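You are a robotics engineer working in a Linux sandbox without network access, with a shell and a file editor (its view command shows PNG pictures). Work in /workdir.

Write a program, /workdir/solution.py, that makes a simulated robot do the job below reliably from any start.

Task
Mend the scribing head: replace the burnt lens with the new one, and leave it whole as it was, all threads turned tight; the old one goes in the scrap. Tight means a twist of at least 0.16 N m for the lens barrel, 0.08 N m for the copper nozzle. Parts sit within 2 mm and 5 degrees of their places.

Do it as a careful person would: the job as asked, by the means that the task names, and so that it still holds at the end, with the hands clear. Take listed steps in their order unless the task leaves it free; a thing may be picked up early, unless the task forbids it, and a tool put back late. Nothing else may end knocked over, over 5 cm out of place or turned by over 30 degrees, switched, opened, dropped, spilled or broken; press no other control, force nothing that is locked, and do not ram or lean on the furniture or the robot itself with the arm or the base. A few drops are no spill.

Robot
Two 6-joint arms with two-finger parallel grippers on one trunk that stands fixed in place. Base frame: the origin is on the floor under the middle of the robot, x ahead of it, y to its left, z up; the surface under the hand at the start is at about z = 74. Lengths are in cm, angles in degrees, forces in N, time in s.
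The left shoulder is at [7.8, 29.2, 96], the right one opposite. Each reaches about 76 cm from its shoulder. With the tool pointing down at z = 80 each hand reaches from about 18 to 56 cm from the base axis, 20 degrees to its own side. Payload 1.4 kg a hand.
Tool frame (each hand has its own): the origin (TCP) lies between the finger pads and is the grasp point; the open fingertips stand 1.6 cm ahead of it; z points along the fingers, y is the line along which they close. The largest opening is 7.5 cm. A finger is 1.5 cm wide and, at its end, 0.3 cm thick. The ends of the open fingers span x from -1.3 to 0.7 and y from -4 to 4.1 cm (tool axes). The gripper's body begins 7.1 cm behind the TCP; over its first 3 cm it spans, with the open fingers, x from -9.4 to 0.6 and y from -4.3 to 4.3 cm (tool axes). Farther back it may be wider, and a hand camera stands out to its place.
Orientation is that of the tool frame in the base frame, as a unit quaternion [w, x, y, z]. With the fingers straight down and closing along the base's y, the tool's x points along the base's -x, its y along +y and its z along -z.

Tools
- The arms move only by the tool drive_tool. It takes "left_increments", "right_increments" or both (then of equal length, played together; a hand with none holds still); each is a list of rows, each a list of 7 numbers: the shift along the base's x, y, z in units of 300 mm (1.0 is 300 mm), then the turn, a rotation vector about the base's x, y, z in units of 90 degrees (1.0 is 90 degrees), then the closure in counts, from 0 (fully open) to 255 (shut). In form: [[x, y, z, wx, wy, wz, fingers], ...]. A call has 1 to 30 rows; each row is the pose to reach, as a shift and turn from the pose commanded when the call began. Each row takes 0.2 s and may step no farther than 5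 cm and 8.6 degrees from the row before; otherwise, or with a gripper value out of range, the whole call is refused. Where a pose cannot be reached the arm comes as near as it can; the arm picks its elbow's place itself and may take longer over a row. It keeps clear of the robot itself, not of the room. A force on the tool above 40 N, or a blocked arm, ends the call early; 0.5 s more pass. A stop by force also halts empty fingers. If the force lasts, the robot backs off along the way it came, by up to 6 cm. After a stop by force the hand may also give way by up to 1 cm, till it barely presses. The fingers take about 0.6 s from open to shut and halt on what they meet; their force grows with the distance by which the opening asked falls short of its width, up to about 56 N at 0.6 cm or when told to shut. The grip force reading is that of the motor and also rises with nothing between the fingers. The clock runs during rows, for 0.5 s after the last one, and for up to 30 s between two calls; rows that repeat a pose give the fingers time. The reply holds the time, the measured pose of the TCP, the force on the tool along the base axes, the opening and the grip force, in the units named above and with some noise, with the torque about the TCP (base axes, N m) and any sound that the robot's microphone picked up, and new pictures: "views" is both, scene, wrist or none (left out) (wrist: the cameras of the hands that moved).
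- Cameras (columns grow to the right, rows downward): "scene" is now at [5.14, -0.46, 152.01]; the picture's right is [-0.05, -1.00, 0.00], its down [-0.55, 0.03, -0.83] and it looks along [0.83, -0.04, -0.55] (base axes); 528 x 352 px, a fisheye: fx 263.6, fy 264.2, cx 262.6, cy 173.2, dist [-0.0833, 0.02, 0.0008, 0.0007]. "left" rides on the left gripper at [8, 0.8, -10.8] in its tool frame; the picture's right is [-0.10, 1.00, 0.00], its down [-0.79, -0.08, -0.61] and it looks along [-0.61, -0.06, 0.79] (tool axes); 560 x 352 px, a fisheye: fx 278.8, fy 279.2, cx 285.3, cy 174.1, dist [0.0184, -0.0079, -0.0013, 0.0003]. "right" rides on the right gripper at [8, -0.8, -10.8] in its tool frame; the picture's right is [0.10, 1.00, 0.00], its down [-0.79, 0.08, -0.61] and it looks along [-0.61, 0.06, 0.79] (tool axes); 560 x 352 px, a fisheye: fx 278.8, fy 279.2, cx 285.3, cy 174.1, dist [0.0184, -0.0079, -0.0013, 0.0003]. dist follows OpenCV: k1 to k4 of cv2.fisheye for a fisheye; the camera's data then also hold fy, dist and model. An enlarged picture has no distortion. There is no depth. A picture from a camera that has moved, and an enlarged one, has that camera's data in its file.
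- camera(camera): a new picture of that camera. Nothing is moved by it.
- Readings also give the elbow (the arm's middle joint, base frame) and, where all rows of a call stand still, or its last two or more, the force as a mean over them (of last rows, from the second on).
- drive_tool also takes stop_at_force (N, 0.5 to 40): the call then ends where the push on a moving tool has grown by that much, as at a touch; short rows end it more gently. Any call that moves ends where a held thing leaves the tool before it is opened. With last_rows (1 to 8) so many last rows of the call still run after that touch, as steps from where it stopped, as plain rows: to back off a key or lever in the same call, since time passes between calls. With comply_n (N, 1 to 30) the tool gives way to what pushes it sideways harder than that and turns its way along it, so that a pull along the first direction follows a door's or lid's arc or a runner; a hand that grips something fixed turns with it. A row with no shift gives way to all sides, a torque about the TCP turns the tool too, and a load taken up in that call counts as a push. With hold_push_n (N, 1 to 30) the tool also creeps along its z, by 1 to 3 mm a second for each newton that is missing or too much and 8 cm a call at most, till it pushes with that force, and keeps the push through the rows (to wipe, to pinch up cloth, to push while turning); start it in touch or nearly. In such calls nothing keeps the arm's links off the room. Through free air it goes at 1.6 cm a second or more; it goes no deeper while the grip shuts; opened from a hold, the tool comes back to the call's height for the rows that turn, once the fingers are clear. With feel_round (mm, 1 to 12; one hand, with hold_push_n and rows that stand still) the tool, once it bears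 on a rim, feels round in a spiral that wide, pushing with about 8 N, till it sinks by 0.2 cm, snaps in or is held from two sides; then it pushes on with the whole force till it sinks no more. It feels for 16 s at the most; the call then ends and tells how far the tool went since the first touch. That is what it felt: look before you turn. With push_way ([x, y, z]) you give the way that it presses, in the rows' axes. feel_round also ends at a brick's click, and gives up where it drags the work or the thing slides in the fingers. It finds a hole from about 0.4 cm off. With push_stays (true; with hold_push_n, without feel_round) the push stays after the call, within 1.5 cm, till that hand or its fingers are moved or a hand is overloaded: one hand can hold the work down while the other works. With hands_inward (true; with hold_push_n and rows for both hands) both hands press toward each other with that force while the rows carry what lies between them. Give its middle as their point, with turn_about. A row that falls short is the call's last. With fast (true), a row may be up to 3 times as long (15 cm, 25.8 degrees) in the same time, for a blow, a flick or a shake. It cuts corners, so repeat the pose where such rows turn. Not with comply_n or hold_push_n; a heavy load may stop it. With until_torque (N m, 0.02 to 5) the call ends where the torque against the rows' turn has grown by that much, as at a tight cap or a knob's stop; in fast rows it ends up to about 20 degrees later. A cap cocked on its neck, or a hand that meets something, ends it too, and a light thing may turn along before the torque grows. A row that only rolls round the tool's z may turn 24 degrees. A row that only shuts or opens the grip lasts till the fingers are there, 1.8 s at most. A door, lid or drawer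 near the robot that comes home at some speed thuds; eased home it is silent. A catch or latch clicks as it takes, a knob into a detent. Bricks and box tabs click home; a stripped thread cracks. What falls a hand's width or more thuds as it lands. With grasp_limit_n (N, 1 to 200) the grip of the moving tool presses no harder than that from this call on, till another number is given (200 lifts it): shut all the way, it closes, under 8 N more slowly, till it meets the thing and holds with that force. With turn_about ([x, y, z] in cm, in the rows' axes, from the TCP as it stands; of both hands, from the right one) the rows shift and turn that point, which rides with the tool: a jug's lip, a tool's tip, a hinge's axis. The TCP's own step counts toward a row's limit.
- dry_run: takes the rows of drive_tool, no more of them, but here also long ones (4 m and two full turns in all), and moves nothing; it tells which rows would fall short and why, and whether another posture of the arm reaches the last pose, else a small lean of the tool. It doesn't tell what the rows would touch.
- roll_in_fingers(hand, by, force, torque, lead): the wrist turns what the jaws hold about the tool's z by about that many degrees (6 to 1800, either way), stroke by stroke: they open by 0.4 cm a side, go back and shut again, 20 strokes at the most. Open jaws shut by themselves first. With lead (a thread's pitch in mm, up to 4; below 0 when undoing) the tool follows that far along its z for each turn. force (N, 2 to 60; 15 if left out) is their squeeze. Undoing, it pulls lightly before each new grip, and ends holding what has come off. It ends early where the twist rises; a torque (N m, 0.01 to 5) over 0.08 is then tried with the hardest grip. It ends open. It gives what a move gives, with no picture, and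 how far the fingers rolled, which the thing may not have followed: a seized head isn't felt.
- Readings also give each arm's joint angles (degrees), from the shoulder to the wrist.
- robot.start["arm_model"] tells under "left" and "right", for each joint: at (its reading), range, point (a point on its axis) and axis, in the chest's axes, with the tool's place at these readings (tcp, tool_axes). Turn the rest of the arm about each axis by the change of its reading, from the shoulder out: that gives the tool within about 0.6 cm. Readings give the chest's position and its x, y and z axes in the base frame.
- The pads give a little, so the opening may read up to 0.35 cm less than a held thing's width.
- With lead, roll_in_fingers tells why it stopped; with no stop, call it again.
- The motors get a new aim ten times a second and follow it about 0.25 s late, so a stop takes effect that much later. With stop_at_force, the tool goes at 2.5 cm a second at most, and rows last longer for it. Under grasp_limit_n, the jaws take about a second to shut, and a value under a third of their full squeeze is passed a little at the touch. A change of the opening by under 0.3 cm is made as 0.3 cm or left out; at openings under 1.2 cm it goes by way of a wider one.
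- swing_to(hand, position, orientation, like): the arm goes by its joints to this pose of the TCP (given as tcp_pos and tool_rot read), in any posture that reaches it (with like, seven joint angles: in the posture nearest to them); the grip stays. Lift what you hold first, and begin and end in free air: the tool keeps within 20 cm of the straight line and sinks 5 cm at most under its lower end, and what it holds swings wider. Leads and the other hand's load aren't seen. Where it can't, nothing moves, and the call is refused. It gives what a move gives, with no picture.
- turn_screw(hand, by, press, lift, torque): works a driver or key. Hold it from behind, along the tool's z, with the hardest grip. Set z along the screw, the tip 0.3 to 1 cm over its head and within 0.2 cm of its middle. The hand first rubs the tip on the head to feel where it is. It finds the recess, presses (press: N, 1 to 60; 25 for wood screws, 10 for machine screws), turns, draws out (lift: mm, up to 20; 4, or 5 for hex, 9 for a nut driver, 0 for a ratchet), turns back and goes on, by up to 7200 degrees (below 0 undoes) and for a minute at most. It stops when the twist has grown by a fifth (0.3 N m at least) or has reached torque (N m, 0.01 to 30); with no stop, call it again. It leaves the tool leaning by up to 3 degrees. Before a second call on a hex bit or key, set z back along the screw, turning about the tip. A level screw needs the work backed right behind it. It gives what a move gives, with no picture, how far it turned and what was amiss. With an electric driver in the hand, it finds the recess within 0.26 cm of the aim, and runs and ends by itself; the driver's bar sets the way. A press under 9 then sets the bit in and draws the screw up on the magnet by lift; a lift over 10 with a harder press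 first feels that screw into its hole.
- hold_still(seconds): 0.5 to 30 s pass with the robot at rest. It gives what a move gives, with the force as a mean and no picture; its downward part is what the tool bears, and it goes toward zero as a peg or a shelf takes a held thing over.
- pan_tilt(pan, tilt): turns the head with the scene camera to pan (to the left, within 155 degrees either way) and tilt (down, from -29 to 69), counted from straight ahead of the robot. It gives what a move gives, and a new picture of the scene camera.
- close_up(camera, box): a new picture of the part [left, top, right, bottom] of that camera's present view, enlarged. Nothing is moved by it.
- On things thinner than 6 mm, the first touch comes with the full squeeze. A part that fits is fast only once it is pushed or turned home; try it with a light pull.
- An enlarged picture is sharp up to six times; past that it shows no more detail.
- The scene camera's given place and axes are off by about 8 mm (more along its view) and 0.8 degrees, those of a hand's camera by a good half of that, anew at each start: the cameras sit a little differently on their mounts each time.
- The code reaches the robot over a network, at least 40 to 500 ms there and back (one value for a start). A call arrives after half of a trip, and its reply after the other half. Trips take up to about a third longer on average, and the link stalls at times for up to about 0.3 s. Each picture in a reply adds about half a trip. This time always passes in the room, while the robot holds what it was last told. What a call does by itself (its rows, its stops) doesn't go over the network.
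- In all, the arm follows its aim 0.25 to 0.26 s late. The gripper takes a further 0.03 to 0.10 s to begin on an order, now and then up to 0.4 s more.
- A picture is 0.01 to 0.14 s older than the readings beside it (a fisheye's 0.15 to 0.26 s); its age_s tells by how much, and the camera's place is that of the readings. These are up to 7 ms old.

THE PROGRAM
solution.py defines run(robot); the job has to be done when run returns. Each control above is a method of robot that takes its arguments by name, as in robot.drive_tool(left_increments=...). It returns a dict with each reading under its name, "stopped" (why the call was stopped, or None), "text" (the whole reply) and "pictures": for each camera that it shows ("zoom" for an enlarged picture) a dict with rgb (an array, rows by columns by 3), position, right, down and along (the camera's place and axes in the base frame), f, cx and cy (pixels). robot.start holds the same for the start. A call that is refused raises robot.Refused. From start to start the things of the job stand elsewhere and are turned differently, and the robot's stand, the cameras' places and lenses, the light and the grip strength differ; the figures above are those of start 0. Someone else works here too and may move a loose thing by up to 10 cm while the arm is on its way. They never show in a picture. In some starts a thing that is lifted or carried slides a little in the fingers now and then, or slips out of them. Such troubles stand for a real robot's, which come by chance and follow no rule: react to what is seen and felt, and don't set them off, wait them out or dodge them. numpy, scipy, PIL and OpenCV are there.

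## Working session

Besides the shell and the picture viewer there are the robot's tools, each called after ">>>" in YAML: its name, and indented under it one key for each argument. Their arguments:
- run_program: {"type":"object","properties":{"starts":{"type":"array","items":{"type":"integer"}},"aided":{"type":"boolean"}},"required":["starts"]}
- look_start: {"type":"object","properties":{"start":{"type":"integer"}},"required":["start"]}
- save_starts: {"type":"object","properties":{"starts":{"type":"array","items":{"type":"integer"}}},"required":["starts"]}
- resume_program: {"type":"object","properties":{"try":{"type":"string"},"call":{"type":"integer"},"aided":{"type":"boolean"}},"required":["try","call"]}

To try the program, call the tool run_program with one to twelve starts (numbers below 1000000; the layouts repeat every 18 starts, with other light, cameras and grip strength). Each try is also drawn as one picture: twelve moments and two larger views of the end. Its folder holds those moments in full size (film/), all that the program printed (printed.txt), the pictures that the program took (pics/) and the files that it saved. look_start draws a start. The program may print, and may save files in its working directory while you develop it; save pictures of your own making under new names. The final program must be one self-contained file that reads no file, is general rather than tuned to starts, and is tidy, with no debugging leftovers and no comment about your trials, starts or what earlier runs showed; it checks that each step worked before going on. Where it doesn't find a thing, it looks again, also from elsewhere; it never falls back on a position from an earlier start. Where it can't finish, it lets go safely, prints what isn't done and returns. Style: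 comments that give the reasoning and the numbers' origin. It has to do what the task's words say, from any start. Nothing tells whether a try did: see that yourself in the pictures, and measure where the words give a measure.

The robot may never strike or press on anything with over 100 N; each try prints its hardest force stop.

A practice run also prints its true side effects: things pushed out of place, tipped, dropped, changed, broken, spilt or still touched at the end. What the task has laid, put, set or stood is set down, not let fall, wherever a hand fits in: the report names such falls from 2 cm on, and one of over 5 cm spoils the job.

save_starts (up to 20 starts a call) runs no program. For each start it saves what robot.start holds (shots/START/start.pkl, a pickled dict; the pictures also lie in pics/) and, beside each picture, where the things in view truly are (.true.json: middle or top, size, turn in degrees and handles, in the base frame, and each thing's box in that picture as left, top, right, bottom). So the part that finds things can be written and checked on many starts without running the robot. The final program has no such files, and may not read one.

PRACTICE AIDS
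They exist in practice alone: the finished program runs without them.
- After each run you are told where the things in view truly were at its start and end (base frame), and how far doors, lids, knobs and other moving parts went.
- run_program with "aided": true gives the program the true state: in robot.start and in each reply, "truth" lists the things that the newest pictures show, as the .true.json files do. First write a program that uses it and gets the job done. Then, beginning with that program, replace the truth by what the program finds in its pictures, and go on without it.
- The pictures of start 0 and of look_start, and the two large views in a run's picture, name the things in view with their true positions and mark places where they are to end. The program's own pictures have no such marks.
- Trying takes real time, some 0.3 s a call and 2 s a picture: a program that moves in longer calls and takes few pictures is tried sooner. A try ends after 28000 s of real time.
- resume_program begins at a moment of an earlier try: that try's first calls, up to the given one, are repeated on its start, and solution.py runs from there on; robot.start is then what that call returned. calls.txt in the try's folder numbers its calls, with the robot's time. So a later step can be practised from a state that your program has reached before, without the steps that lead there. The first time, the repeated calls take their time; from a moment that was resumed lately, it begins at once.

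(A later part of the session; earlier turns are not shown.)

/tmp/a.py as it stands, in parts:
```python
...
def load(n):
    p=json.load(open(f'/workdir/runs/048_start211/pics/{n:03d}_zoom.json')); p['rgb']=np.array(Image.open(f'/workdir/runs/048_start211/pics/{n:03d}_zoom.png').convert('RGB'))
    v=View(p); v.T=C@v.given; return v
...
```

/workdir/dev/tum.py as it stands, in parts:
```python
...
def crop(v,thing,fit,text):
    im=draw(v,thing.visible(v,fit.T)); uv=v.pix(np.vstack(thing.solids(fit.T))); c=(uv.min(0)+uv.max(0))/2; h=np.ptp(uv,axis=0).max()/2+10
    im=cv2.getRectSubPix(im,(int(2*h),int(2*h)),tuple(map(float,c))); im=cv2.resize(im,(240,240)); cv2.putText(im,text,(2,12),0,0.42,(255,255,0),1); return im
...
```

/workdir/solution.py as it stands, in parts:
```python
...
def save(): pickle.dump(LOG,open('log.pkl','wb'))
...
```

```bash
cd /workdir; cp solution_v7.py solution.py; f=runs/059_start225/dbg.txt; wc -l $f; grep -n "put_on" $f | head; awk '/pick new lens/{c++} c>=1' $f | head -n 75 | cut -c1-190; echo ......; tail -n 60 $f | cut -c1-190
```

```text
325 runs/059_start225/dbg.txt
103: 127  put_on new lens t 225.7
124: 145  put_on spacer ring with what is on it t 252.6
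  95  pick new lens t None
  96   route 16 to [ 64.49 -10.15  79.03] hd 27 lean 39 clear 1.6
  98   fit new lens 1.00 d [ 0.35  0.28  0.06 -0.3  -0.36 -0.01] at [67.28 -8.6  74.06] genuine True
 100   fit new lens 0.90 d [ 0.73  0.3   0.49  0.11 -0.65 -0.02] at [68.02 -8.3  74.55] genuine True
 101   route 2 to [ 65.41 -10.08  79.23] hd 35 lean 46 clear 2.0
 103   fit new lens 0.94 d [-0.69 -0.46 -0.42 -0.21  0.52 -0.01] at [67.33 -8.76 74.13] genuine True
 105   fit new lens 1.00 d [-0.1   0.23 -0.14 -0.42  0.7  -0.01] at [67.23 -8.53 73.99] genuine True
 107   lag [ 0.07  0.16  0.25 -0.04 -0.3  -0.05] F [2.5 0.1 0.4] M 0.0 hd 35.1 z 76.4
 109   squeeze (15, 3.49) True 3.35
 110  set_down new lens t 201.0
 110   route 10 to [ 50.99 -19.7   78.06] hd 13 lean 44 clear 1.5
 111   lag [-0.25  0.24 -0.04 -0.16  0.26  0.15] F [ 3.9  0.9 -2.4] M 0.02 hd 13.0 z 78.03
 112   fit new lens 1.00 d [-0.09  0.03  0.09  0.22  0.24 -0.  ] at [ 51.49 -19.26  76.05] genuine True
 114   lag [0.02 0.05 0.2  0.16 0.12 0.08] F [-4.24 -0.67  5.78] M -0.01 hd 13.0 z 75.91
 116   lag [ 0.07 -0.04  0.05  0.12 -0.03 -0.08] F [ 2.   0.6 -3.6] M -0.02 hd 12.8 z 78.19
 117   fit new lens 0.86 d [ 0.1   0.04  0.08 -0.5  -0.13 -0.02] at [ 51.95 -19.47  74.08] genuine True
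 117    TRUE head [49.2, -9.0, 76.6] y-53 t0; lens [53.4, -18.6, 74.9] y-2 t0; barrel [59.1, -24.8, 78.4] y-10 t0; spacer [26.8, 16.7, 76.3] y5 t0; cover [26.8, 16.7, 77.7] y5 t0; gas [26.8,
 117  pick new lens head t None
 118   route 8 to [ 50.35 -18.61  79.69] hd -27 lean 24 clear 1.7
 120   fit new lens 0.97 d [-0.08  0.03 -0.06  0.18  0.32  0.01] at [ 51.87 -19.44  74.02] genuine True
 122   fit new lens 0.99 d [ 0.06 -0.08  0.01 -0.03 -0.09  0.05] at [ 51.93 -19.51  74.03] genuine True
 123   lag [ 0.09  0.1   0.29 -0.05 -0.04 -0.15] F [ 3.8  0.9 -0.8] M 0.03 hd -27.2 z 76.83
 126   squeeze (15, 3.49) True 3.39
 127  put_on new lens t 225.7
 127   route 13 to [47.5  -9.74 83.16] hd 26 lean 24 clear 1.8
 129   fit new lens 0.95 d [ 0.02 -0.06 -0.02 -0.34  0.03  0.01] at [47.65 -9.64 80.63] genuine True
 129   fit head 0.88 d [ 0.09 -0.24  0.16  0.03 -0.24 -0.31] at [47.94 -9.75 74.14]
 131   fit new lens 0.94 d [-0.02  0.01  0.   -0.09  0.05  0.  ] at [47.95 -9.79 79.86] genuine True
 131   fit head 0.85 d [-0.05 -0.01 -0.07  0.03  0.09  0.05] at [47.89 -9.76 74.07]
 131   off [ 0.07 -0.03  0.99]
 132   lag [ 0.01 -0.02  0.29 -0.12  0.07 -0.  ] F [0.51 0.24 7.05] M -0.01 hd 26.1 z 81.26
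 133   fit new lens 0.97 d [ 0.08  0.02 -0.06  0.06  0.07  0.  ] at [47.99 -9.74 78.7 ] genuine True
 133   fit head 0.88 d [ 0.01 -0.01 -0.07 -0.04 -0.14  0.05] at [47.9  -9.76 74.  ]
 133   off [ 0.1   0.02 -0.1 ]
 136   fit head 0.84 d [0.02 0.09 0.05 0.24 0.18 0.18] at [47.93 -9.68 74.05]
 136   fit head 0.85 d [-0.02 -0.02  0.05 -0.17 -0.25 -0.14] at [47.9  -9.7  74.11]
 136   fit new lens 0.96 d [ 0.04 -0.01 -0.06 -0.2   0.34 -0.  ] at [47.92 -9.72 78.85] genuine True
 136   check True ['new'] False askew False
 136    TRUE head [49.2, -9.0, 76.6] y-53 t0; lens [49.2, -9.0, 79.7] y51 t0; barrel [59.1, -24.8, 78.4] y-10 t0; spacer [26.8, 16.7, 76.3] y5 t0; cover [26.8, 16.7, 77.7] y5 t0; gas [26.8, 
 136  pick spacer ring with what is on it head t None
 137   route 11 to [25.62 14.52 84.35] hd 83 lean 15 clear 2.2
 139   fit burnt lens with what is on it 0.95 d [-0.05  0.01 -0.09 -0.17 -0.02  0.02] at [25.73 16.41 74.3 ] genuine True
 141   fit burnt lens with what is on it 0.98 d [-0.19  0.14  0.03  0.14  0.06  0.05] at [25.53 16.55 74.34] genuine True
 143   squeeze (15, 3.49) True 3.39
 145  put_on spacer ring with what is on it t 252.6
 145   route 18 to [47.71 -9.84 84.72] hd 26 lean 15 clear 1.4
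 147   fit spacer ring with what is on it 0.28 d [ 0.13  0.1   0.17  0.77 -0.46  0.01] at [48.01 -9.65 82.64] genuine False
 147   fit spacer ring with what is on it 0.39 d [-0.14 -0.14 -0.91 -3.01  3.34  0.01] at [47.74 -9.88 81.57] genuine False
 147   !! the spacer ring with what is on it has slid in the fingers
 147  set_down gas ring t None
 147   route 14 to [ 53.98 -19.63  79.3 ] hd 84 lean 12 clear 1.1
 149   fit gas ring 0.99 d [-0.02  0.05 -0.13  0.6   1.02  0.01] at [ 53.79 -19.77  75.84] genuine True
 151   lag [-0.04  0.01  0.18  0.    0.13 -0.08] F [-0.06 -0.24  5.13] M 0.0 hd 84.0 z 77.37
 154   fit gas ring 0.85 d [ 0.01 -0.24  0.18 -1.25  0.04  0.02] at [ 53.91 -19.94  74.18] genuine True
 154    TRUE head [49.2, -9.0, 76.6] y-53 t0; lens [49.2, -9.0, 79.7] y51 t0; barrel [59.1, -24.8, 78.4] y-10 t0; spacer [29.9, 12.1, 74.9] y6 t0; cover [30.1, 12.0, 76.5] y0 t10; gas [55.2,
 156  lag [ 3.92  0.93  0.98  2.02 -9.03 -0.05] F [-9.7 -1.2 -4.4] M -0.01 hd 83.8 z 92.18
 156  inspect  t 276.7
 156   route 8 to [ 41.27 -12.87  92.04] hd 26 lean 15 clear 3.2
 158   fit head 0.02 d [-0.2   0.6  -0.1  -0.05  0.28  2.19] at [47.7 -9.1 74. ]
 158   fit head 0.09 d [-1.97  0.41  0.03 -0.15  0.46  0.26] at [45.93 -9.29 74.13]
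 158   check False ['new', 'spa', 'cov'] False askew False
 158   fit head 0.02 d [-0.21  0.59 -0.1  -0.05  0.29  2.11] at [47.69 -9.11 74.  ]
 158   fit head 0.10 d [-1.89  0.43 -0.07 -0.07  0.41 -0.01] at [46.01 -9.27 74.04]
 158   check False ['new', 'cov'] False askew False
 158   fit head 0.05 d [ 0.85  0.35 -0.21 -0.16  0.1   4.32] at [48.75 -9.36 73.9 ]
 158   fit head 0.10 d [-1.89  0.43 -0.07 -0.07  0.41 -0.01] at [46.01 -9.27 74.04]
 158   check False ['new', 'spa'] False askew False
 158   fit head 0.01 d [-0.18  0.52 -0.1  -0.05  0.29  2.02] at [47.72 -9.18 74.  ]
 158   fit head 0.11 d [-2.    0.41  0.06 -0.17  0.47  0.58] at [45.9  -9.29 74.16]
 158   check False ['new'] False askew False
 158   fit head 0.01 d [-0.18  0.52 -0.1  -0.05  0.29  1.96] at [47.72 -9.18 74.  ]
 158   fit head 0.11 d [-2.    0.41  0.06 -0.17  0.47  0.59] at [45.9  -9.29 74.16]
 158   check False [] False askew False
 158   seek head t None
 158    route 12 to [43.16 -3.15 92.  ] hd -54 lean 5 clear 9.8
......
 268   seek head t None
 268    route 12 to [43.03 -3.08 92.  ] hd -54 lean 5 clear 9.9
 270    spot head 1 [47.6 -9.5 77.4] axis [0.01 0.   1.  ] toppled False
 270    scan True [('head', 1, [47.6, -9.5, 74.1])]
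 270   route 7 to [40.72 -7.73 92.15] hd -14 lean 14 clear 4.4
 272   fit head 0.76 d [ 0.23 -0.17 -0.06  0.09 -0.82  0.29] at [47.82 -9.64 74.05]
 272   fit head 0.76 d [ 0.23 -0.17 -0.06  0.09 -0.82  0.29] at [47.82 -9.64 74.05]
 272   check False ['new', 'spa'] False askew False
 272   fit head 0.97 d [ 0.23 -0.16 -0.08  0.23 -0.49  0.36] at [47.82 -9.64 74.03]
 272   fit head 0.98 d [-0.01 -0.    0.01 -0.06 -0.07 -0.03] at [47.82 -9.64 74.05]
 272   fit new lens 0.95 d [-0.   -0.01 -0.01 -0.08  0.49  0.  ] at [47.82 -9.66 78.84] genuine True
 272   check True ['new'] False askew False
 272    TRUE head [49.2, -9.0, 76.6] y-53 t0; lens [49.2, -9.0, 79.7] y51 t0; barrel [59.1, -24.8, 78.4] y-10 t0; spacer [29.9, 12.1, 74.9] y6 t0; cover [54.8, 0.8, 74.9] y-76 t0; gas [55.2,
 272  find_missing  t None
 272   route 12 to [ 28.56 -38.21 101.  ] hd -20 lean 0 clear 5.9
 277   route 16 to [30.66  8.43 92.  ] hd -24 lean 5 clear 5.2
 283   route 10 to [32.57 -0.88 92.  ] hd 48 lean 5 clear 9.8
 287   route 10 to [42.02 -1.93 92.  ] hd 120 lean 5 clear 9.8
 292   route 20 to [ 51.07 -20.97  92.  ] hd -35 lean 5 clear 6.7
 295   route 6 to [ 49.62 -26.31  92.  ] hd 5 lean 5 clear 6.3
 301   route 6 to [ 51.94 -31.33  92.  ] hd 45 lean 5 clear 6.3
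 306   route 19 to [17.91 13.88 92.  ] hd 19 lean 5 clear 4.2
 312   spot spacer ring 1 [ 63.3 -13.9  76.7] axis [ 0.48 -0.22  0.85] toppled True
 312   scan True [('spacer ring', 1, [62.8, -13.7, 76.0])]
 312    TRUE head [49.2, -9.0, 76.6] y-53 t0; lens [49.2, -9.0, 79.7] y51 t0; barrel [59.1, -24.8, 78.4] y-10 t0; spacer [29.9, 12.1, 74.9] y6 t0; cover [54.8, 0.8, 74.9] y-76 t0; gas [55.2,
 312  pick spacer ring t None
 313   route 18 to [ 61.25 -15.01  80.81] hd 0 lean 34 clear 1.6
 315   fit spacer ring 0.47 d [  0.44  -2.31   0.6   -4.91 -10.25   0.09] at [ 63.28 -16.05  76.55] genuine True
 315   !! the spacer ring is not where or as it was
 317  inspect  t 782.2
 317   route 7 to [ 41.3  -12.84  92.01] hd 26 lean 15 clear 1.9
 318   lag [0.23 0.25 0.15 0.29 0.08 0.03] F [3.  1.1 0.2] M -0.02 hd 26.0 z 92.16
 319   fit head 0.78 d [ 0.04 -0.07 -0.07  0.31 -0.39  0.09] at [47.86 -9.71 73.98]
 319   fit head 0.78 d [ 0.04 -0.07 -0.07  0.31 -0.39  0.09] at [47.86 -9.71 73.98]
 319   check False ['new', 'spa'] False askew False
 319   fit head 0.98 d [ 0.02 -0.08 -0.05  0.04  0.04  0.1 ] at [47.84 -9.72 73.99]
 319   fit head 0.97 d [-0.02 -0.02  0.05 -0.22 -0.08 -0.1 ] at [47.81 -9.73 74.04]
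 319   fit new lens 0.98 d [ 0.06 -0.   -0.09 -0.18  0.34 -0.  ] at [47.87 -9.73 78.75] genuine True
 319   check True ['new'] False askew False
 319    TRUE head [49.2, -9.0, 76.6] y-53 t0; lens [49.2, -9.0, 79.7] y51 t0; barrel [59.1, -24.8, 78.4] y-10 t0; spacer [29.9, 12.1, 74.9] y6 t0; cover [54.8, 0.8, 74.9] y-76 t0; gas [55.2,
 319  find_missing  t None
 319   route 10 to [ 28.56 -38.21 101.  ] hd -20 lean 0 clear 5.9
 324   route 16 to [30.66  8.43 92.  ] hd -24 lean 5 clear 5.2
 325   lag [-0.09  0.22  0.27  0.4   0.16  0.07] F [-2.2 -3.8 -0.7] M 0.0 hd -24.3 z 92.26
 329   route 10 to [32.57 -0.88 92.  ] hd 48 lean 5 clear 9.9
 332   route 10 to [42.02 -1.93 92.  ] hd 120 lean 5 clear 9.8
 336   route 20 to [ 51.07 -20.97  92.  ] hd -35 lean 5 clear 6.7
 340   route 5 to [ 49.62 -26.31  92.  ] hd 5 lean 5 clear 6.3
 343   route 6 to [ 51.94 -31.33  92.  ] hd 45 lean 5 clear 6.3
 347   route 19 to [17.91 13.88 92.  ] hd 19 lean 5 clear 4.2
 351   spot spacer ring 1 [ 63.2 -13.9  76.7] axis [ 0.48 -0.22  0.85] toppled True
 351   scan True [('spacer ring', 1, [62.8, -13.7, 76.0])]
 351    TRUE head [49.2, -9.0, 76.6] y-53 t0; lens [49.2, -9.0, 79.7] y51 t0; barrel [59.1, -24.8, 78.4] y-10 t0; spacer [29.9, 12.1, 74.9] y6 t0; cover [54.8, 0.8, 74.9] y-76 t0; gas [55.2,
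 351  pick spacer ring t None
 352   route 18 to [ 61.22 -14.99  80.81] hd 0 lean 34 clear 1.6
 354   fit spacer ring 0.00 d [0. 0. 0. 0. 0. 0.] at [ 62.8  -13.71  75.95] genuine False
 354   !! the spacer ring is not where or as it was
 354  leave  t None
 356   route 14 to [ 28.56 -38.21 101.  ] hd -20 lean 0 clear 5.9
 357    TRUE head [49.2, -9.0, 76.6] y-53 t0; lens [49.2, -9.0, 79.7] y51 t0; barrel [59.1, -24.8, 78.4] y-10 t0; spacer [29.9, 12.1, 74.9] y6 t0; cover [54.8, 0.8, 74.9] y-76 t0; gas [55.2,
```

```bash
cd /workdir; f=runs/059_start225/dbg.txt; sed -n 150,262p $f | grep -v "check False\|fit head" | cut -c1-150 | head -n 70; python3 - <<'E'
import pickle,numpy as np
np.set_printoptions(suppress=True,linewidth=200,precision=2)
L=pickle.load(open('/workdir/runs/059_start225/log.pkl','rb'))
for i in range(153,160):
    n,k,r=L[i]
    rows=k.get('right_increments')
    print(i,n,r.get('clock'),len(rows) if rows else '',(np.array(rows)[-1,:6]*[30,30,30,90,90,90]) if rows else '',r.get('right_tcp_pos'),r.get('right_joint angles'),r.get('right_contact_force'),r.get('stopped'))
    print('   ',[l for l in r['text'].split('\n') if l and not l.startswith(('left','right','chest','head pan','clock'))])
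print(np.array(L[0][2]['arm_model']['right']['range']))
E
cat src/g_place.py
```

```text
 158   seek head t None
 158    route 12 to [43.16 -3.15 92.  ] hd -54 lean 5 clear 9.8
 160    spot head 1 [47.7 -9.5 77.5] axis [ 0.01 -0.    1.  ] toppled False
 160    scan True [('head', 1, [47.6, -9.5, 74.2])]
 160   route 7 to [40.69 -7.74 92.16] hd -14 lean 15 clear 4.5
 162   fit new lens 0.95 d [ 0.05 -0.02 -0.07 -0.01  0.26  0.  ] at [47.86 -9.66 78.81] genuine True
 162   check True ['new'] False askew False
 162    TRUE head [49.2, -9.0, 76.6] y-53 t0; lens [49.2, -9.0, 79.7] y51 t0; barrel [59.1, -24.8, 78.4] y-10 t0; spacer [29.9, 12.1, 74.9] y6 t0; cov
 162  find_missing  t None
 162   route 7 to [43.   -3.33 92.  ] hd -54 lean 5 clear 9.8
 167   spot spacer ring 1 [ 66.  -16.1  76.2] axis [ 0.07 -0.71 -0.7 ] toppled True
 167   route 11 to [ 40.44 -13.41  92.  ] hd 26 lean 5 clear 9.8
 170   spot cover window 1 [28.8 11.5 76.5] axis [-0.17  0.03  0.99] toppled True
 170   scan True [('cover window', 1, [29.0, 11.5, 75.6]), ('spacer ring', 1, [66.0, -15.5, 76.8])]
 170    TRUE head [49.2, -9.0, 76.6] y-53 t0; lens [49.2, -9.0, 79.7] y51 t0; barrel [59.1, -24.8, 78.4] y-10 t0; spacer [29.9, 12.1, 74.9] y6 t0; cov
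 170  pick cover window t None
 171   route 12 to [28.33  9.96 81.28] hd 102 lean 21 clear 2.6
 173   fit cover window 0.99 d [ 0.22  0.23  0.31 -0.23 -0.2  -0.02] at [29.19 11.68 75.91] genuine True
 174   lag [-0.06 -0.29  0.17  0.17 -0.01  0.33] F [-1.4 -2.8 -0.3] M 0.02 hd 101.9 z 78.58
 175   fit cover window 0.88 d [-0.16  0.12  0.02  0.1  -0.11  0.03] at [29.03 11.8  75.93] genuine True
 178   squeeze (15, 3.49) True 3.35
 179  set_down cover window t 359.8
 179   route 19 to [53.43  0.17 78.54] hd 24 lean 23 clear 1.9
 181   fit cover window 1.00 d [-0.12 -0.    0.    1.48  1.53  0.02] at [53.77  0.46 76.01] genuine True
 183   lag [-0.08 -0.07  0.26 -0.1   0.07 -0.07] F [1.75 1.04 4.17] M 0.0 hd 24.4 z 76.54
 185   lag [ 0.06 -0.   -0.39 -0.07  0.29  0.05] F [ 4.2  2.7 -0.4] M 0.0 hd 24.5 z 79.01
 186   fit cover window 0.96 d [-0.14 -0.05  0.15 -0.16  0.2  -0.02] at [53.67  0.32 74.15] genuine True
 186    TRUE head [49.2, -9.0, 76.6] y-53 t0; lens [49.2, -9.0, 79.7] y51 t0; barrel [59.1, -24.8, 78.4] y-10 t0; spacer [29.9, 12.1, 74.9] y6 t0; cov
 186  pick spacer ring t None
 187   route 18 to [ 64.87 -18.83  79.44] hd 82 lean 40 clear 0.6
 188   lag [-0.29  0.03 -0.32 -0.1   0.37  0.03] F [-6.1 -0.3 -0.1] M 0.02 hd 82.2 z 79.14
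 189   fit spacer ring 0.00 d [0. 0. 0. 0. 0. 0.] at [ 65.96 -15.49  76.81] genuine False
 189   !! the spacer ring is not where or as it was
 191  inspect  t 407.6
 191   route 16 to [ 41.28 -12.82  92.03] hd 26 lean 15 clear 1.4
 192   lag [ 0.2   0.01  0.3  -0.08 -0.34  0.41] F [3.07 1.19 0.62] M 0.01 hd 26.4 z 92.32
 193   fit new lens 0.96 d [ 0.05 -0.02 -0.07 -0.13  0.39 -0.  ] at [47.41 -9.91 78.35] genuine True
 193   check True ['new'] False askew False
 193    TRUE head [49.2, -9.0, 76.6] y-53 t0; lens [49.2, -9.0, 79.7] y51 t0; barrel [59.1, -24.8, 78.4] y-10 t0; spacer [29.9, 12.1, 74.9] y6 t0; cov
 193  find_missing  t None
 193   route 10 to [ 28.56 -38.21 101.  ] hd -20 lean 0 clear 5.9
 198   route 16 to [30.66  8.43 92.  ] hd -24 lean 5 clear 5.2
 202   route 9 to [32.57 -0.88 92.  ] hd 48 lean 5 clear 9.8
 207   route 10 to [42.02 -1.93 92.  ] hd 120 lean 5 clear 10.2
 210   route 20 to [ 51.07 -20.97  92.  ] hd -35 lean 5 clear 6.7
 214   route 6 to [ 49.62 -26.31  92.  ] hd 5 lean 5 clear 6.3
 219   route 6 to [ 51.94 -31.33  92.  ] hd 45 lean 5 clear 6.3
 223   route 19 to [17.91 13.88 92.  ] hd 19 lean 5 clear 4.2
 226   spot spacer ring 1 [ 63.  -13.8  76.8] axis [ 0.48 -0.22  0.85] toppled True
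 226   scan True [('spacer ring', 1, [62.6, -13.6, 76.1])]
 226    TRUE head [49.2, -9.0, 76.6] y-53 t0; lens [49.2, -9.0, 79.7] y51 t0; barrel [59.1, -24.8, 78.4] y-10 t0; spacer [29.9, 12.1, 74.9] y6 t0; cov
 226  pick spacer ring t None
 227   route 18 to [ 61.17 -13.55  81.13] hd -18 lean 29 clear 1.6
 229   fit spacer ring 0.62 d [  1.9   -1.74   2.31  74.27 147.    -7.84] at [ 64.47 -15.37  78.37] genuine True
 229   route 11 to [ 61.78 -12.8   80.22] hd -40 lean 53 clear 1.7
 230   lag [-0.23 -0.09 -0.44 -0.26  0.96 -0.11] F [ 0.8  0.3 -2.7] M 0.03 hd -39.9 z 79.81
 231   fit spacer ring 0.53 d [ 1.77  0.52 -1.35  5.78  2.85 -1.53] at [ 66.24 -14.85  77.01] genuine True
 231   !! the spacer ring is not where or as it was
 233  inspect  t 545.7
 233   route 24 to [ 40.96 -12.97  91.67] hd 26 lean 14 clear 2.0
 235   fit new lens 0.98 d [ 0.03 -0.02 -0.06 -0.28  0.43 -0.  ] at [47.81 -9.63 78.78] genuine True
 235   check True ['new'] False askew False
 235    TRUE head [49.2, -9.0, 76.6] y-53 t0; lens [49.2, -9.0, 79.7] y51 t0; barrel [59.1, -24.8, 78.4] y-10 t0; spacer [29.9, 12.1, 74.9] y6 t0; cov
 235  find_missing  t None
 235   route 10 to [ 28.56 -38.21 101.  ] hd -20 lean 0 clear 5.9
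 240   route 16 to [30.66  8.43 92.  ] hd -24 lean 5 clear 5.1
 243   route 10 to [32.57 -0.88 92.  ] hd 48 lean 5 clear 9.8
 246   route 10 to [42.02 -1.93 92.  ] hd 120 lean 5 clear 9.9
 248   route 20 to [ 51.07 -20.97  92.  ] hd -35 lean 5 clear 6.7
 249   lag [ 0.05  0.01  0.3   0.03 -0.17  0.26] F [-5.  -0.7 -2.1] M 0.02 hd -34.9 z 92.29
153 drive_tool 271.6 3 [-0.05 -0.69  3.34 -0.05 -0.04 -0.01] [55.52, -19.14, 80.4] [12.7, 57.5, 0.0, 58.4, 57.2, 76.7, -73.7] [2.6, -0.1, -1.0] None
    []
154 close_up None   None None None None
    ['4.89 times; it has an f, cx and cy of its own']
155 drive_tool 273.5 3 [0. 0. 0. 0. 0. 0.] [55.51, -19.11, 80.42] [12.7, 57.5, 0.0, 58.3, 57.3, 76.7, -73.6] [-1.2, 0.1, -0.9] None
    []
156 drive_tool 276.7 13 [-0.09 -0.02 11.07  0.   -0.05  0.  ] [59.44, -18.23, 92.63] [12.7, 60.2, 0.0, 26.5, 77.0, 76.7, -73.7] [-9.7, -1.2, -4.4] None
    []
157 drive_tool 279.3 9 [-12.85   7.59   0.67   6.38   1.62 -57.25] [42.85, -11.37, 92.39] [26.1, 23.9, 0.0, 87.9, 49.3, 87.3, -3.1] [2.4, 2.0, 0.0] None
    []
158 close_up None   None None None None
    ['2.30 times; it has an f, cx and cy of its own']
159 drive_tool 285.8 13 [  1.24   9.79  -0.07   5.66  16.8  -79.19] [44.12, -1.81, 92.36] [32.2, 45.7, 0.0, 53.2, 76.9, 92.8, 83.0] [-3.1, -2.7, 0.1] None
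    []
[[-148.  173.]
 [ -88.  118.]
 [   0.    0.]
 [   2.  175.]
 [ -88.   88.]
 [   2.  178.]
 [-118.  118.]]
# ---------------------------------------------------------------- finding things and going to them

class Workplace:
    """The two arms, the things that stand on the bench, and the means to see and reach them."""

    def __init__(self, robot):
        self.robot = robot
        self.arms = [Arm(robot, side) for side in ("left", "right")]
        self.calibrated = None  # the arm by whose idea the things' places are given
        self.things = []        # those on the bench whose place is known
        self.head = self.tray = None
        self.bench = self.overview = None
        self.unsure = False     # whether something has gone wrong since the head was last inspected
        self.fallen = False     # whether parts may lie in any attitude

    # -- moving

    @property
    def idle(self):
        return self.arms[self.arm is self.arms[0]]

    def nearer_arm(self, thing):
        """The arm at work, unless the other is nearer to a thing by 6 cm."""
        return min(self.arms, key=lambda arm: arm.distance(thing.T[:3, 3]) - 6 * (arm is self.arm))

    def use(self, arm):
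        """Go on with this arm. Each has its own errors, and so its own idea of where things are."""
        if arm is not self.arm:
            self.stand_back()
            self.arm = arm
            self.calibrate(self.head)

    def planner(self, opening, but=(), load=None):
        return Planner(self.arm, self.bench, [thing for thing in self.things if thing not in but], opening, load)

    def travel(self, goal):
        arm = self.arm
        if arm.follow(self.planner(arm.opening, load=arm.load).route(goal, 2.0 if arm.load else 3.0)):
            self.things = [thing for thing in self.things if not thing.toppled]     # it may have gone for a false find
            raise Bump("the arm was stopped on its way")
        arm.trim()

    def withdraw(self):
        """Open the fingers and take them straight up, over the height of the whole head."""
        arm = self.arm
        arm.open_to(min(OPEN, max(arm.opening, Barrel.width) + 1.2))
        way = line(arm.aim, lifted(arm.aim, max(0, BENCH + 17.5 - arm.aim[2, 3])))
        way = list(itertools.compress(way, np.minimum.accumulate(arm.solve(way)[1]) > 0.5))
        if way:
            arm.follow(way)

    def stand_back(self, inward=0):
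        """Take the hand up and out to its side, where it hides nothing from the scene camera."""
        arm = self.arm
        side = np.sign(arm.shoulder[1])
        goal = tool_pose([*(arm.shoulder + 24 * rot(UP * 20 * side)[:, 0])[:2], 101], (20 - inward) * side)
        if self.bench:
            self.travel(goal)
        else:
            arm.move(goal, 4)

    def face(self, head, lean=15, side=0.5):
        """Bring the camera before the head. `side`, from 0 to 1, chooses among the headings within reach."""
        for hold in (holding(17, lean, 7), holding(15, lean + 12, 9), holding(13, lean + 24, 11)):
            headings, costs = self.planner(OPEN).costs(head.T, hold)
            if (costs < 3).any():
                heading = np.percentile(headings[costs < 3], 10 + 80 * side, method="nearest")
                return self.travel(held_at(head.T, hold, heading))
        raise Trouble("the head is out of reach")

    # -- looking

    def look(self, *things, margin=0.3):
        """An enlarged picture of these things from the hand."""
        if self.arm.load:
            self.arm.load.T = self.arm.T @ self.arm.load.hold
        points = np.vstack([solid for thing in things for solid in thing.solids(thing.T)])
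        return self.arm.look(np.vstack([points + margin * step for step in (*np.eye(3), *-np.eye(3))]))

    def shaded(self, view, thing):
        """The view with all that stands before this thing as covers."""
        def distance(thing):
            return norm(apply(thing.T, UP * thing.height) - view.eye)

        others = [other for other in (*self.things, self.arm.load) if other and other is not self.tray
                  and not other.holds(thing) and distance(other) < distance(thing)]
        return view.covered([solid for other in others for solid in other.solids(other.T)])

    def fit(self, view, thing, reach, slack=STANDING, yaws=(0,)):
        """Fit a thing within `reach` of its pose, and keep the new pose if it is there."""
        view, held = self.shaded(view, thing), thing is self.arm.load
        guess = thing.guess(view, thing.T, reach, yaws)
        if thing.toppled and not held:
            fit = refine(view, thing.visible, guess, TOPPLED, 0.4)
            if reach > 2:       # a clear view from above: another attitude may turn out to suit it much better
                fit.score += 5
                fit = weigh_rivals(view, thing, fit, thing.sure)
                if fit.share < thing.sure:
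                    fit = best_fit(view, thing, [fit, fit_fallen(view, thing, apply(thing.T, UP * thing.mark()[1]))])
        else:
            prior = thing.T if slack is FREE else standing(guess[:2, 3], yaw_of(guess), thing.floor)
            fit = refine(view, thing.visible, guess, slack, 0.3, prior)
        # A single part in the fingers can't be mistaken for another.
        there = fit.share > thing.seen and ((held and len(thing.rings) < 2) or thing.genuine(view, fit.T))
        if there:
            thing.T = fit.T
        return there

    def see(self, thing, reach):
        yaws = (0, -6, 6, -12, 12) if len(thing.yaws) > 1 else (0,)
        return self.fit(self.look(thing, margin=reach), thing, reach, yaws=yaws)

    def spot(self, view, thing, near):
        """Seek a thing all over a view, and list it among the bench's things if it is found."""
        others = [other for other in self.things if other is not thing]
        from_hand = view.eye[2] < BENCH + 55
        thing.toppled, fits = self.fallen and thing not in (self.head, self.tray), []
        for mark in marks(view, thing):
            # From afar a drawing is not to be told from a part that stands before it.
            end = mark if from_hand else view.onto(view.pix(mark), BENCH)[0]
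            away = 0 if near is None else norm((mark - near)[:2])
            if away > 35 or (self.bench and self.bench.printed(view.eye, end)):
                continue
            # The valves at the bench's side have white knobs and plates, which nearly pass for the spacer.
            suspect = thing.mark()[0] == "white" and away > 15
            if suspect and not self.bench.at(self.bench.open, mark[None])[0]:
                continue
            # The collar or the nozzle would pass for a ring that lies on the bench beyond it.
            if from_hand and any(other.distance(np.linspace(view.eye, mark, 100)).min() < -0.5 for other in others):
                continue
            if thing.toppled and from_hand:
                close = self.arm.look(cuboid(pose(mark), *[thing.height / 2 + 2.5] * 2, 0, 0))
                fit = fit_fallen(close, thing, mark)
                # Hidden edges are left out there, so what counts is that enough are found, and not on a known thing.
                if fit.share > (0.82 if suspect else 0.68) and fit.score > 30:
                    centre = apply(fit.T, UP * thing.height / 2)
                    if all(other.distance(centre) > 0.1 for other in others) and not self.bench.printed(view.eye, centre):
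                        fits.append(fit)
            elif all(other is self.tray or norm((mark - other.centre)[:2]) > 2.5 for other in others):
                fit = fit_standing(view, thing, mark)
                # Half of a ring's 80 points would suit a corner of the tray too, or the nozzle behind a finger.
                fits += [fit] * (fit.share > thing.sure and (fit.count > 55 or not thing.rings))
        if fits:
            thing.T, thing.floor = max(fits, key=lambda fit: fit.share).T, BENCH
            self.things = [*others, thing]
        return bool(fits)

    def scan(self, views, things, near=None):
        """Seek these things in these views. Of piles that have a ring in common, the first to be found
        counts. Whether none is left to be found."""
        wanted = list(things)
        for view in views:
            for thing in things:
                if thing in wanted and self.spot(view, thing, near):
                    wanted = [other for other in wanted if not thing.holds(other)]
            if not wanted:
                return True
        return False

    def scene_views(self):
        """Enlarged, overlapping pictures of the bench from the scene camera, the middle ones first."""
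        for y in (-21, 21, -60, 60):
            view = enlarge(self.robot, "scene", self.overview, cuboid(standing((46, y)), 28, 32, 0, 0), 0)
            view.T = pose([*self.bench.shift, 0]) @ view.T if self.bench else view.T
            view.covers = [cuboid(pose([SHELF[0] - 6, 0, 0]), 5, SHELF[1], SHELF[2] - 1, SHELF[2] - 1)]
            yield view

    def views_round(self, point):
        """From the empty hand, on up to three sides of a point."""
        hold = holding(17, 5, 8)
        headings, costs = self.planner(self.arm.opening).costs(standing(point), hold)
        headings = headings[np.isfinite(costs)]
        for heading in np.unique(np.percentile(headings, [50, 10, 90], method="nearest")) if len(headings) else ():
            self.travel(held_at(standing(point), hold, heading))
            yield self.arm.glance()

    def all_views(self, near):
        """From where the hand is, from round the point where a thing was lost, from the scene camera,
        and from round each known thing. A hand that is carrying something stays where it is, and fallen
        parts are sought from close by first."""
        if self.arm.load or not self.fallen:
            yield self.arm.glance()
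        if self.arm.load:
            yield from self.scene_views()
            return
        if near is not None:
            yield from self.views_round(near)
        self.stand_back()
        yield from self.scene_views()
        for thing in self.things:
            yield from self.views_round(thing.centre)

    def seek(self, thing):
        """The head or the tray is not where it was."""
        if not self.scan(self.all_views(thing.T[:3, 3]), [thing], thing.T[:3, 3]):
            raise Trouble(f"the {thing.name} is nowhere to be seen")

    def calibrate(self, head):
        """Look at the head from several sides, to learn by how much this arm's readings are off."""
        arm, before = self.arm, head.T
        arm.open_to(OPEN)
        first = stand = 100 * len(arm.sightings)
        wanted = [(15, 0.5), (15, 1), (15, 0), (0, 0.5)]        # lean and side
        for _ in range(8):
            self.face(head, *wanted[0])
            if not arm.mount_error.any():
                arm.find_fingers()
            # At first the camera may point 6 degrees off and lie 2 cm beside its place.
            reach = 2.0 if len(wanted) < 4 else 4.5
            view = self.look(head, margin=reach / 2)
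            guess = head.guess(view, head.T, reach, range(-8, 9, 4))
            fit = refine(view, head.visible, guess, [2, 2, 2, 5, 5, 5], 0.4)
            if fit.share < 0.75:
                self.seek(head)
                stand += 1
                continue
            stand += int(len(wanted) < 3 and norm(fit.T[:2, 3] - head.T[:2, 3]) > 1)
            seen = arm.learn(view, fit, stand)
            head.T = standing(seen[:2, 3], yaw_of(seen))
            wanted.pop(0)
            if not wanted:
                break
        else:
            raise Trouble("the head can't be seen clearly from the hand")
        self.calibrated = arm
        # The scene camera errs alike for all things, unless it was the head that has been moved.
        shift = (head.T - before)[:2, 3]
        if stand == first and norm(shift) < 4:
            self.bench.shift += shift
            for thing in self.things:
                if thing is not head:
                    thing.T = pose([*shift, 0]) @ thing.T
```

```bash
cd /workdir; cmp solution.py runs/058_start235/solution.py && cmp solution.py runs/054_start212/solution.py && echo "solution.py is the validated file"; python3 - <<'E'
from PIL import Image, ImageDraw
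import glob
ims=[]
for s in range(224,236):
    im=Image.open(f'runs/058_start{s}/film.png').convert('RGB')
    c=im.crop((970,400,1270,600)).crop((40,30,270,150)).resize((460,240),Image.LANCZOS)
    ImageDraw.Draw(c).text((4,4),str(s),fill=(255,255,0)); ims.append(c)
M=Image.new('RGB',(460*3,240*4))
for i,c in enumerate(ims): M.paste(c,(460*(i%3),240*(i//3)))
M.save('ends058.png')
fs=sorted(glob.glob('runs/058_start224/pics/*_zoom.png'))[18:54]
M=Image.new('RGB',(160*9,160*4))
for i,f in enumerate(fs):
    c=Image.open(f).convert('RGB').resize((160,160)); ImageDraw.Draw(c).text((2,2),f.split('/')[-1][:3],fill=(255,255,0)); M.paste(c,(160*(i%9),160*(i//9)))
M.save('steps224.png')
E
grep -nE "open\(|pickle|truth|/workdir" solution.py
```

```text
solution.py is the validated file
```

View /workdir/ends058.png

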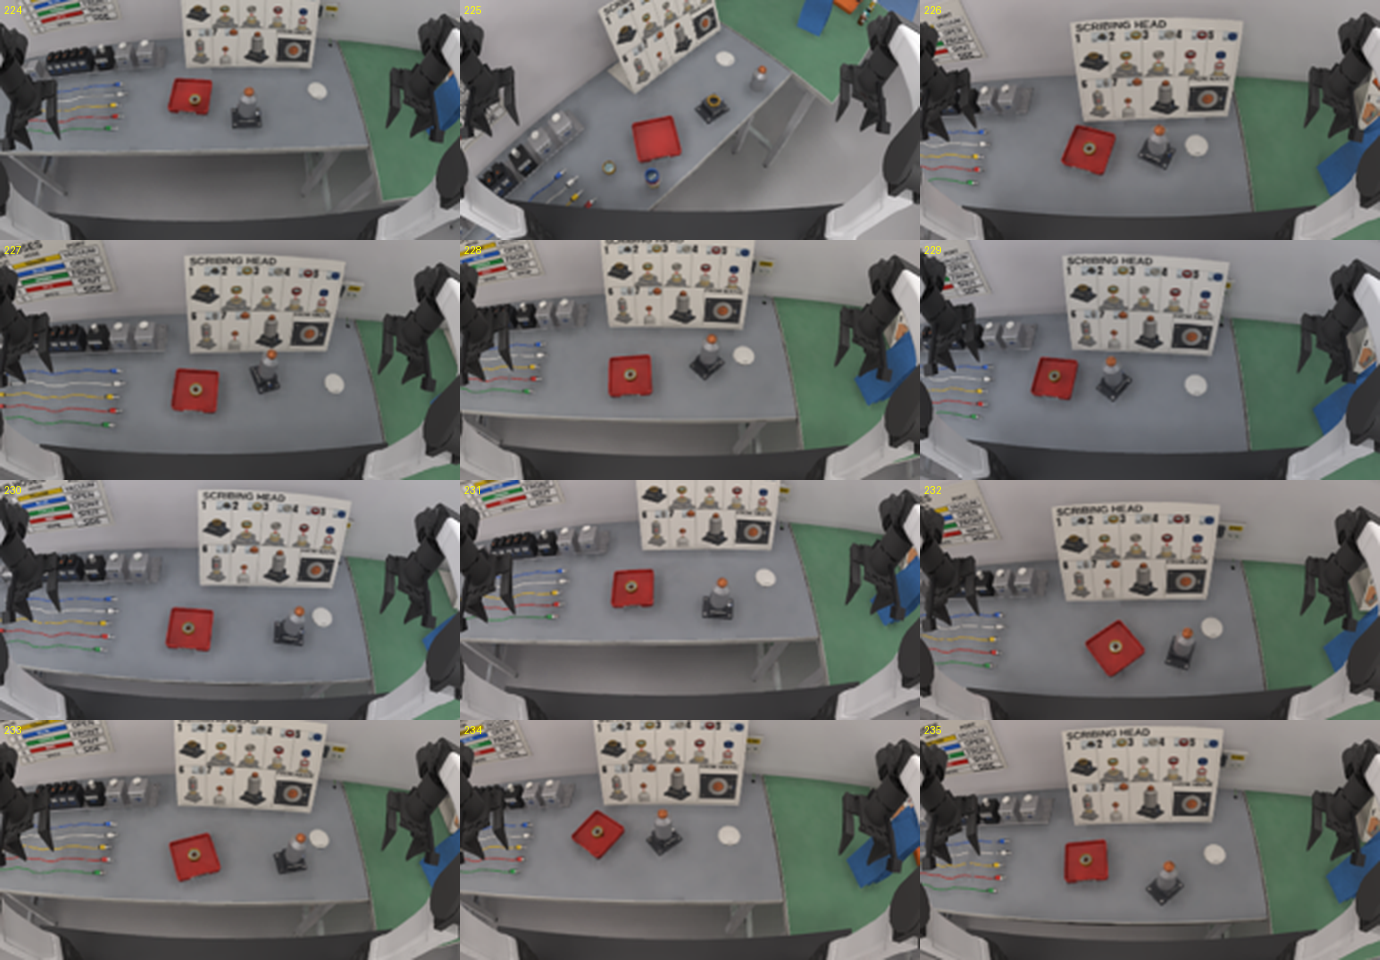

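View /workdir/steps224.png

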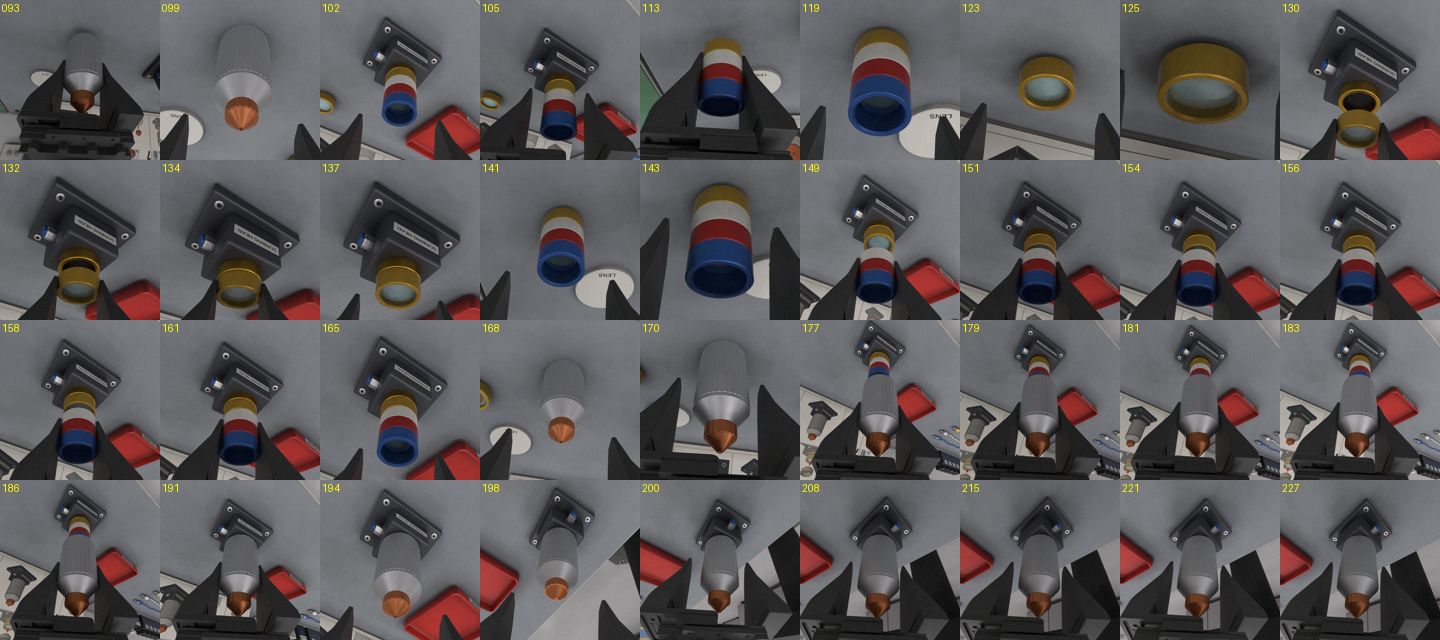

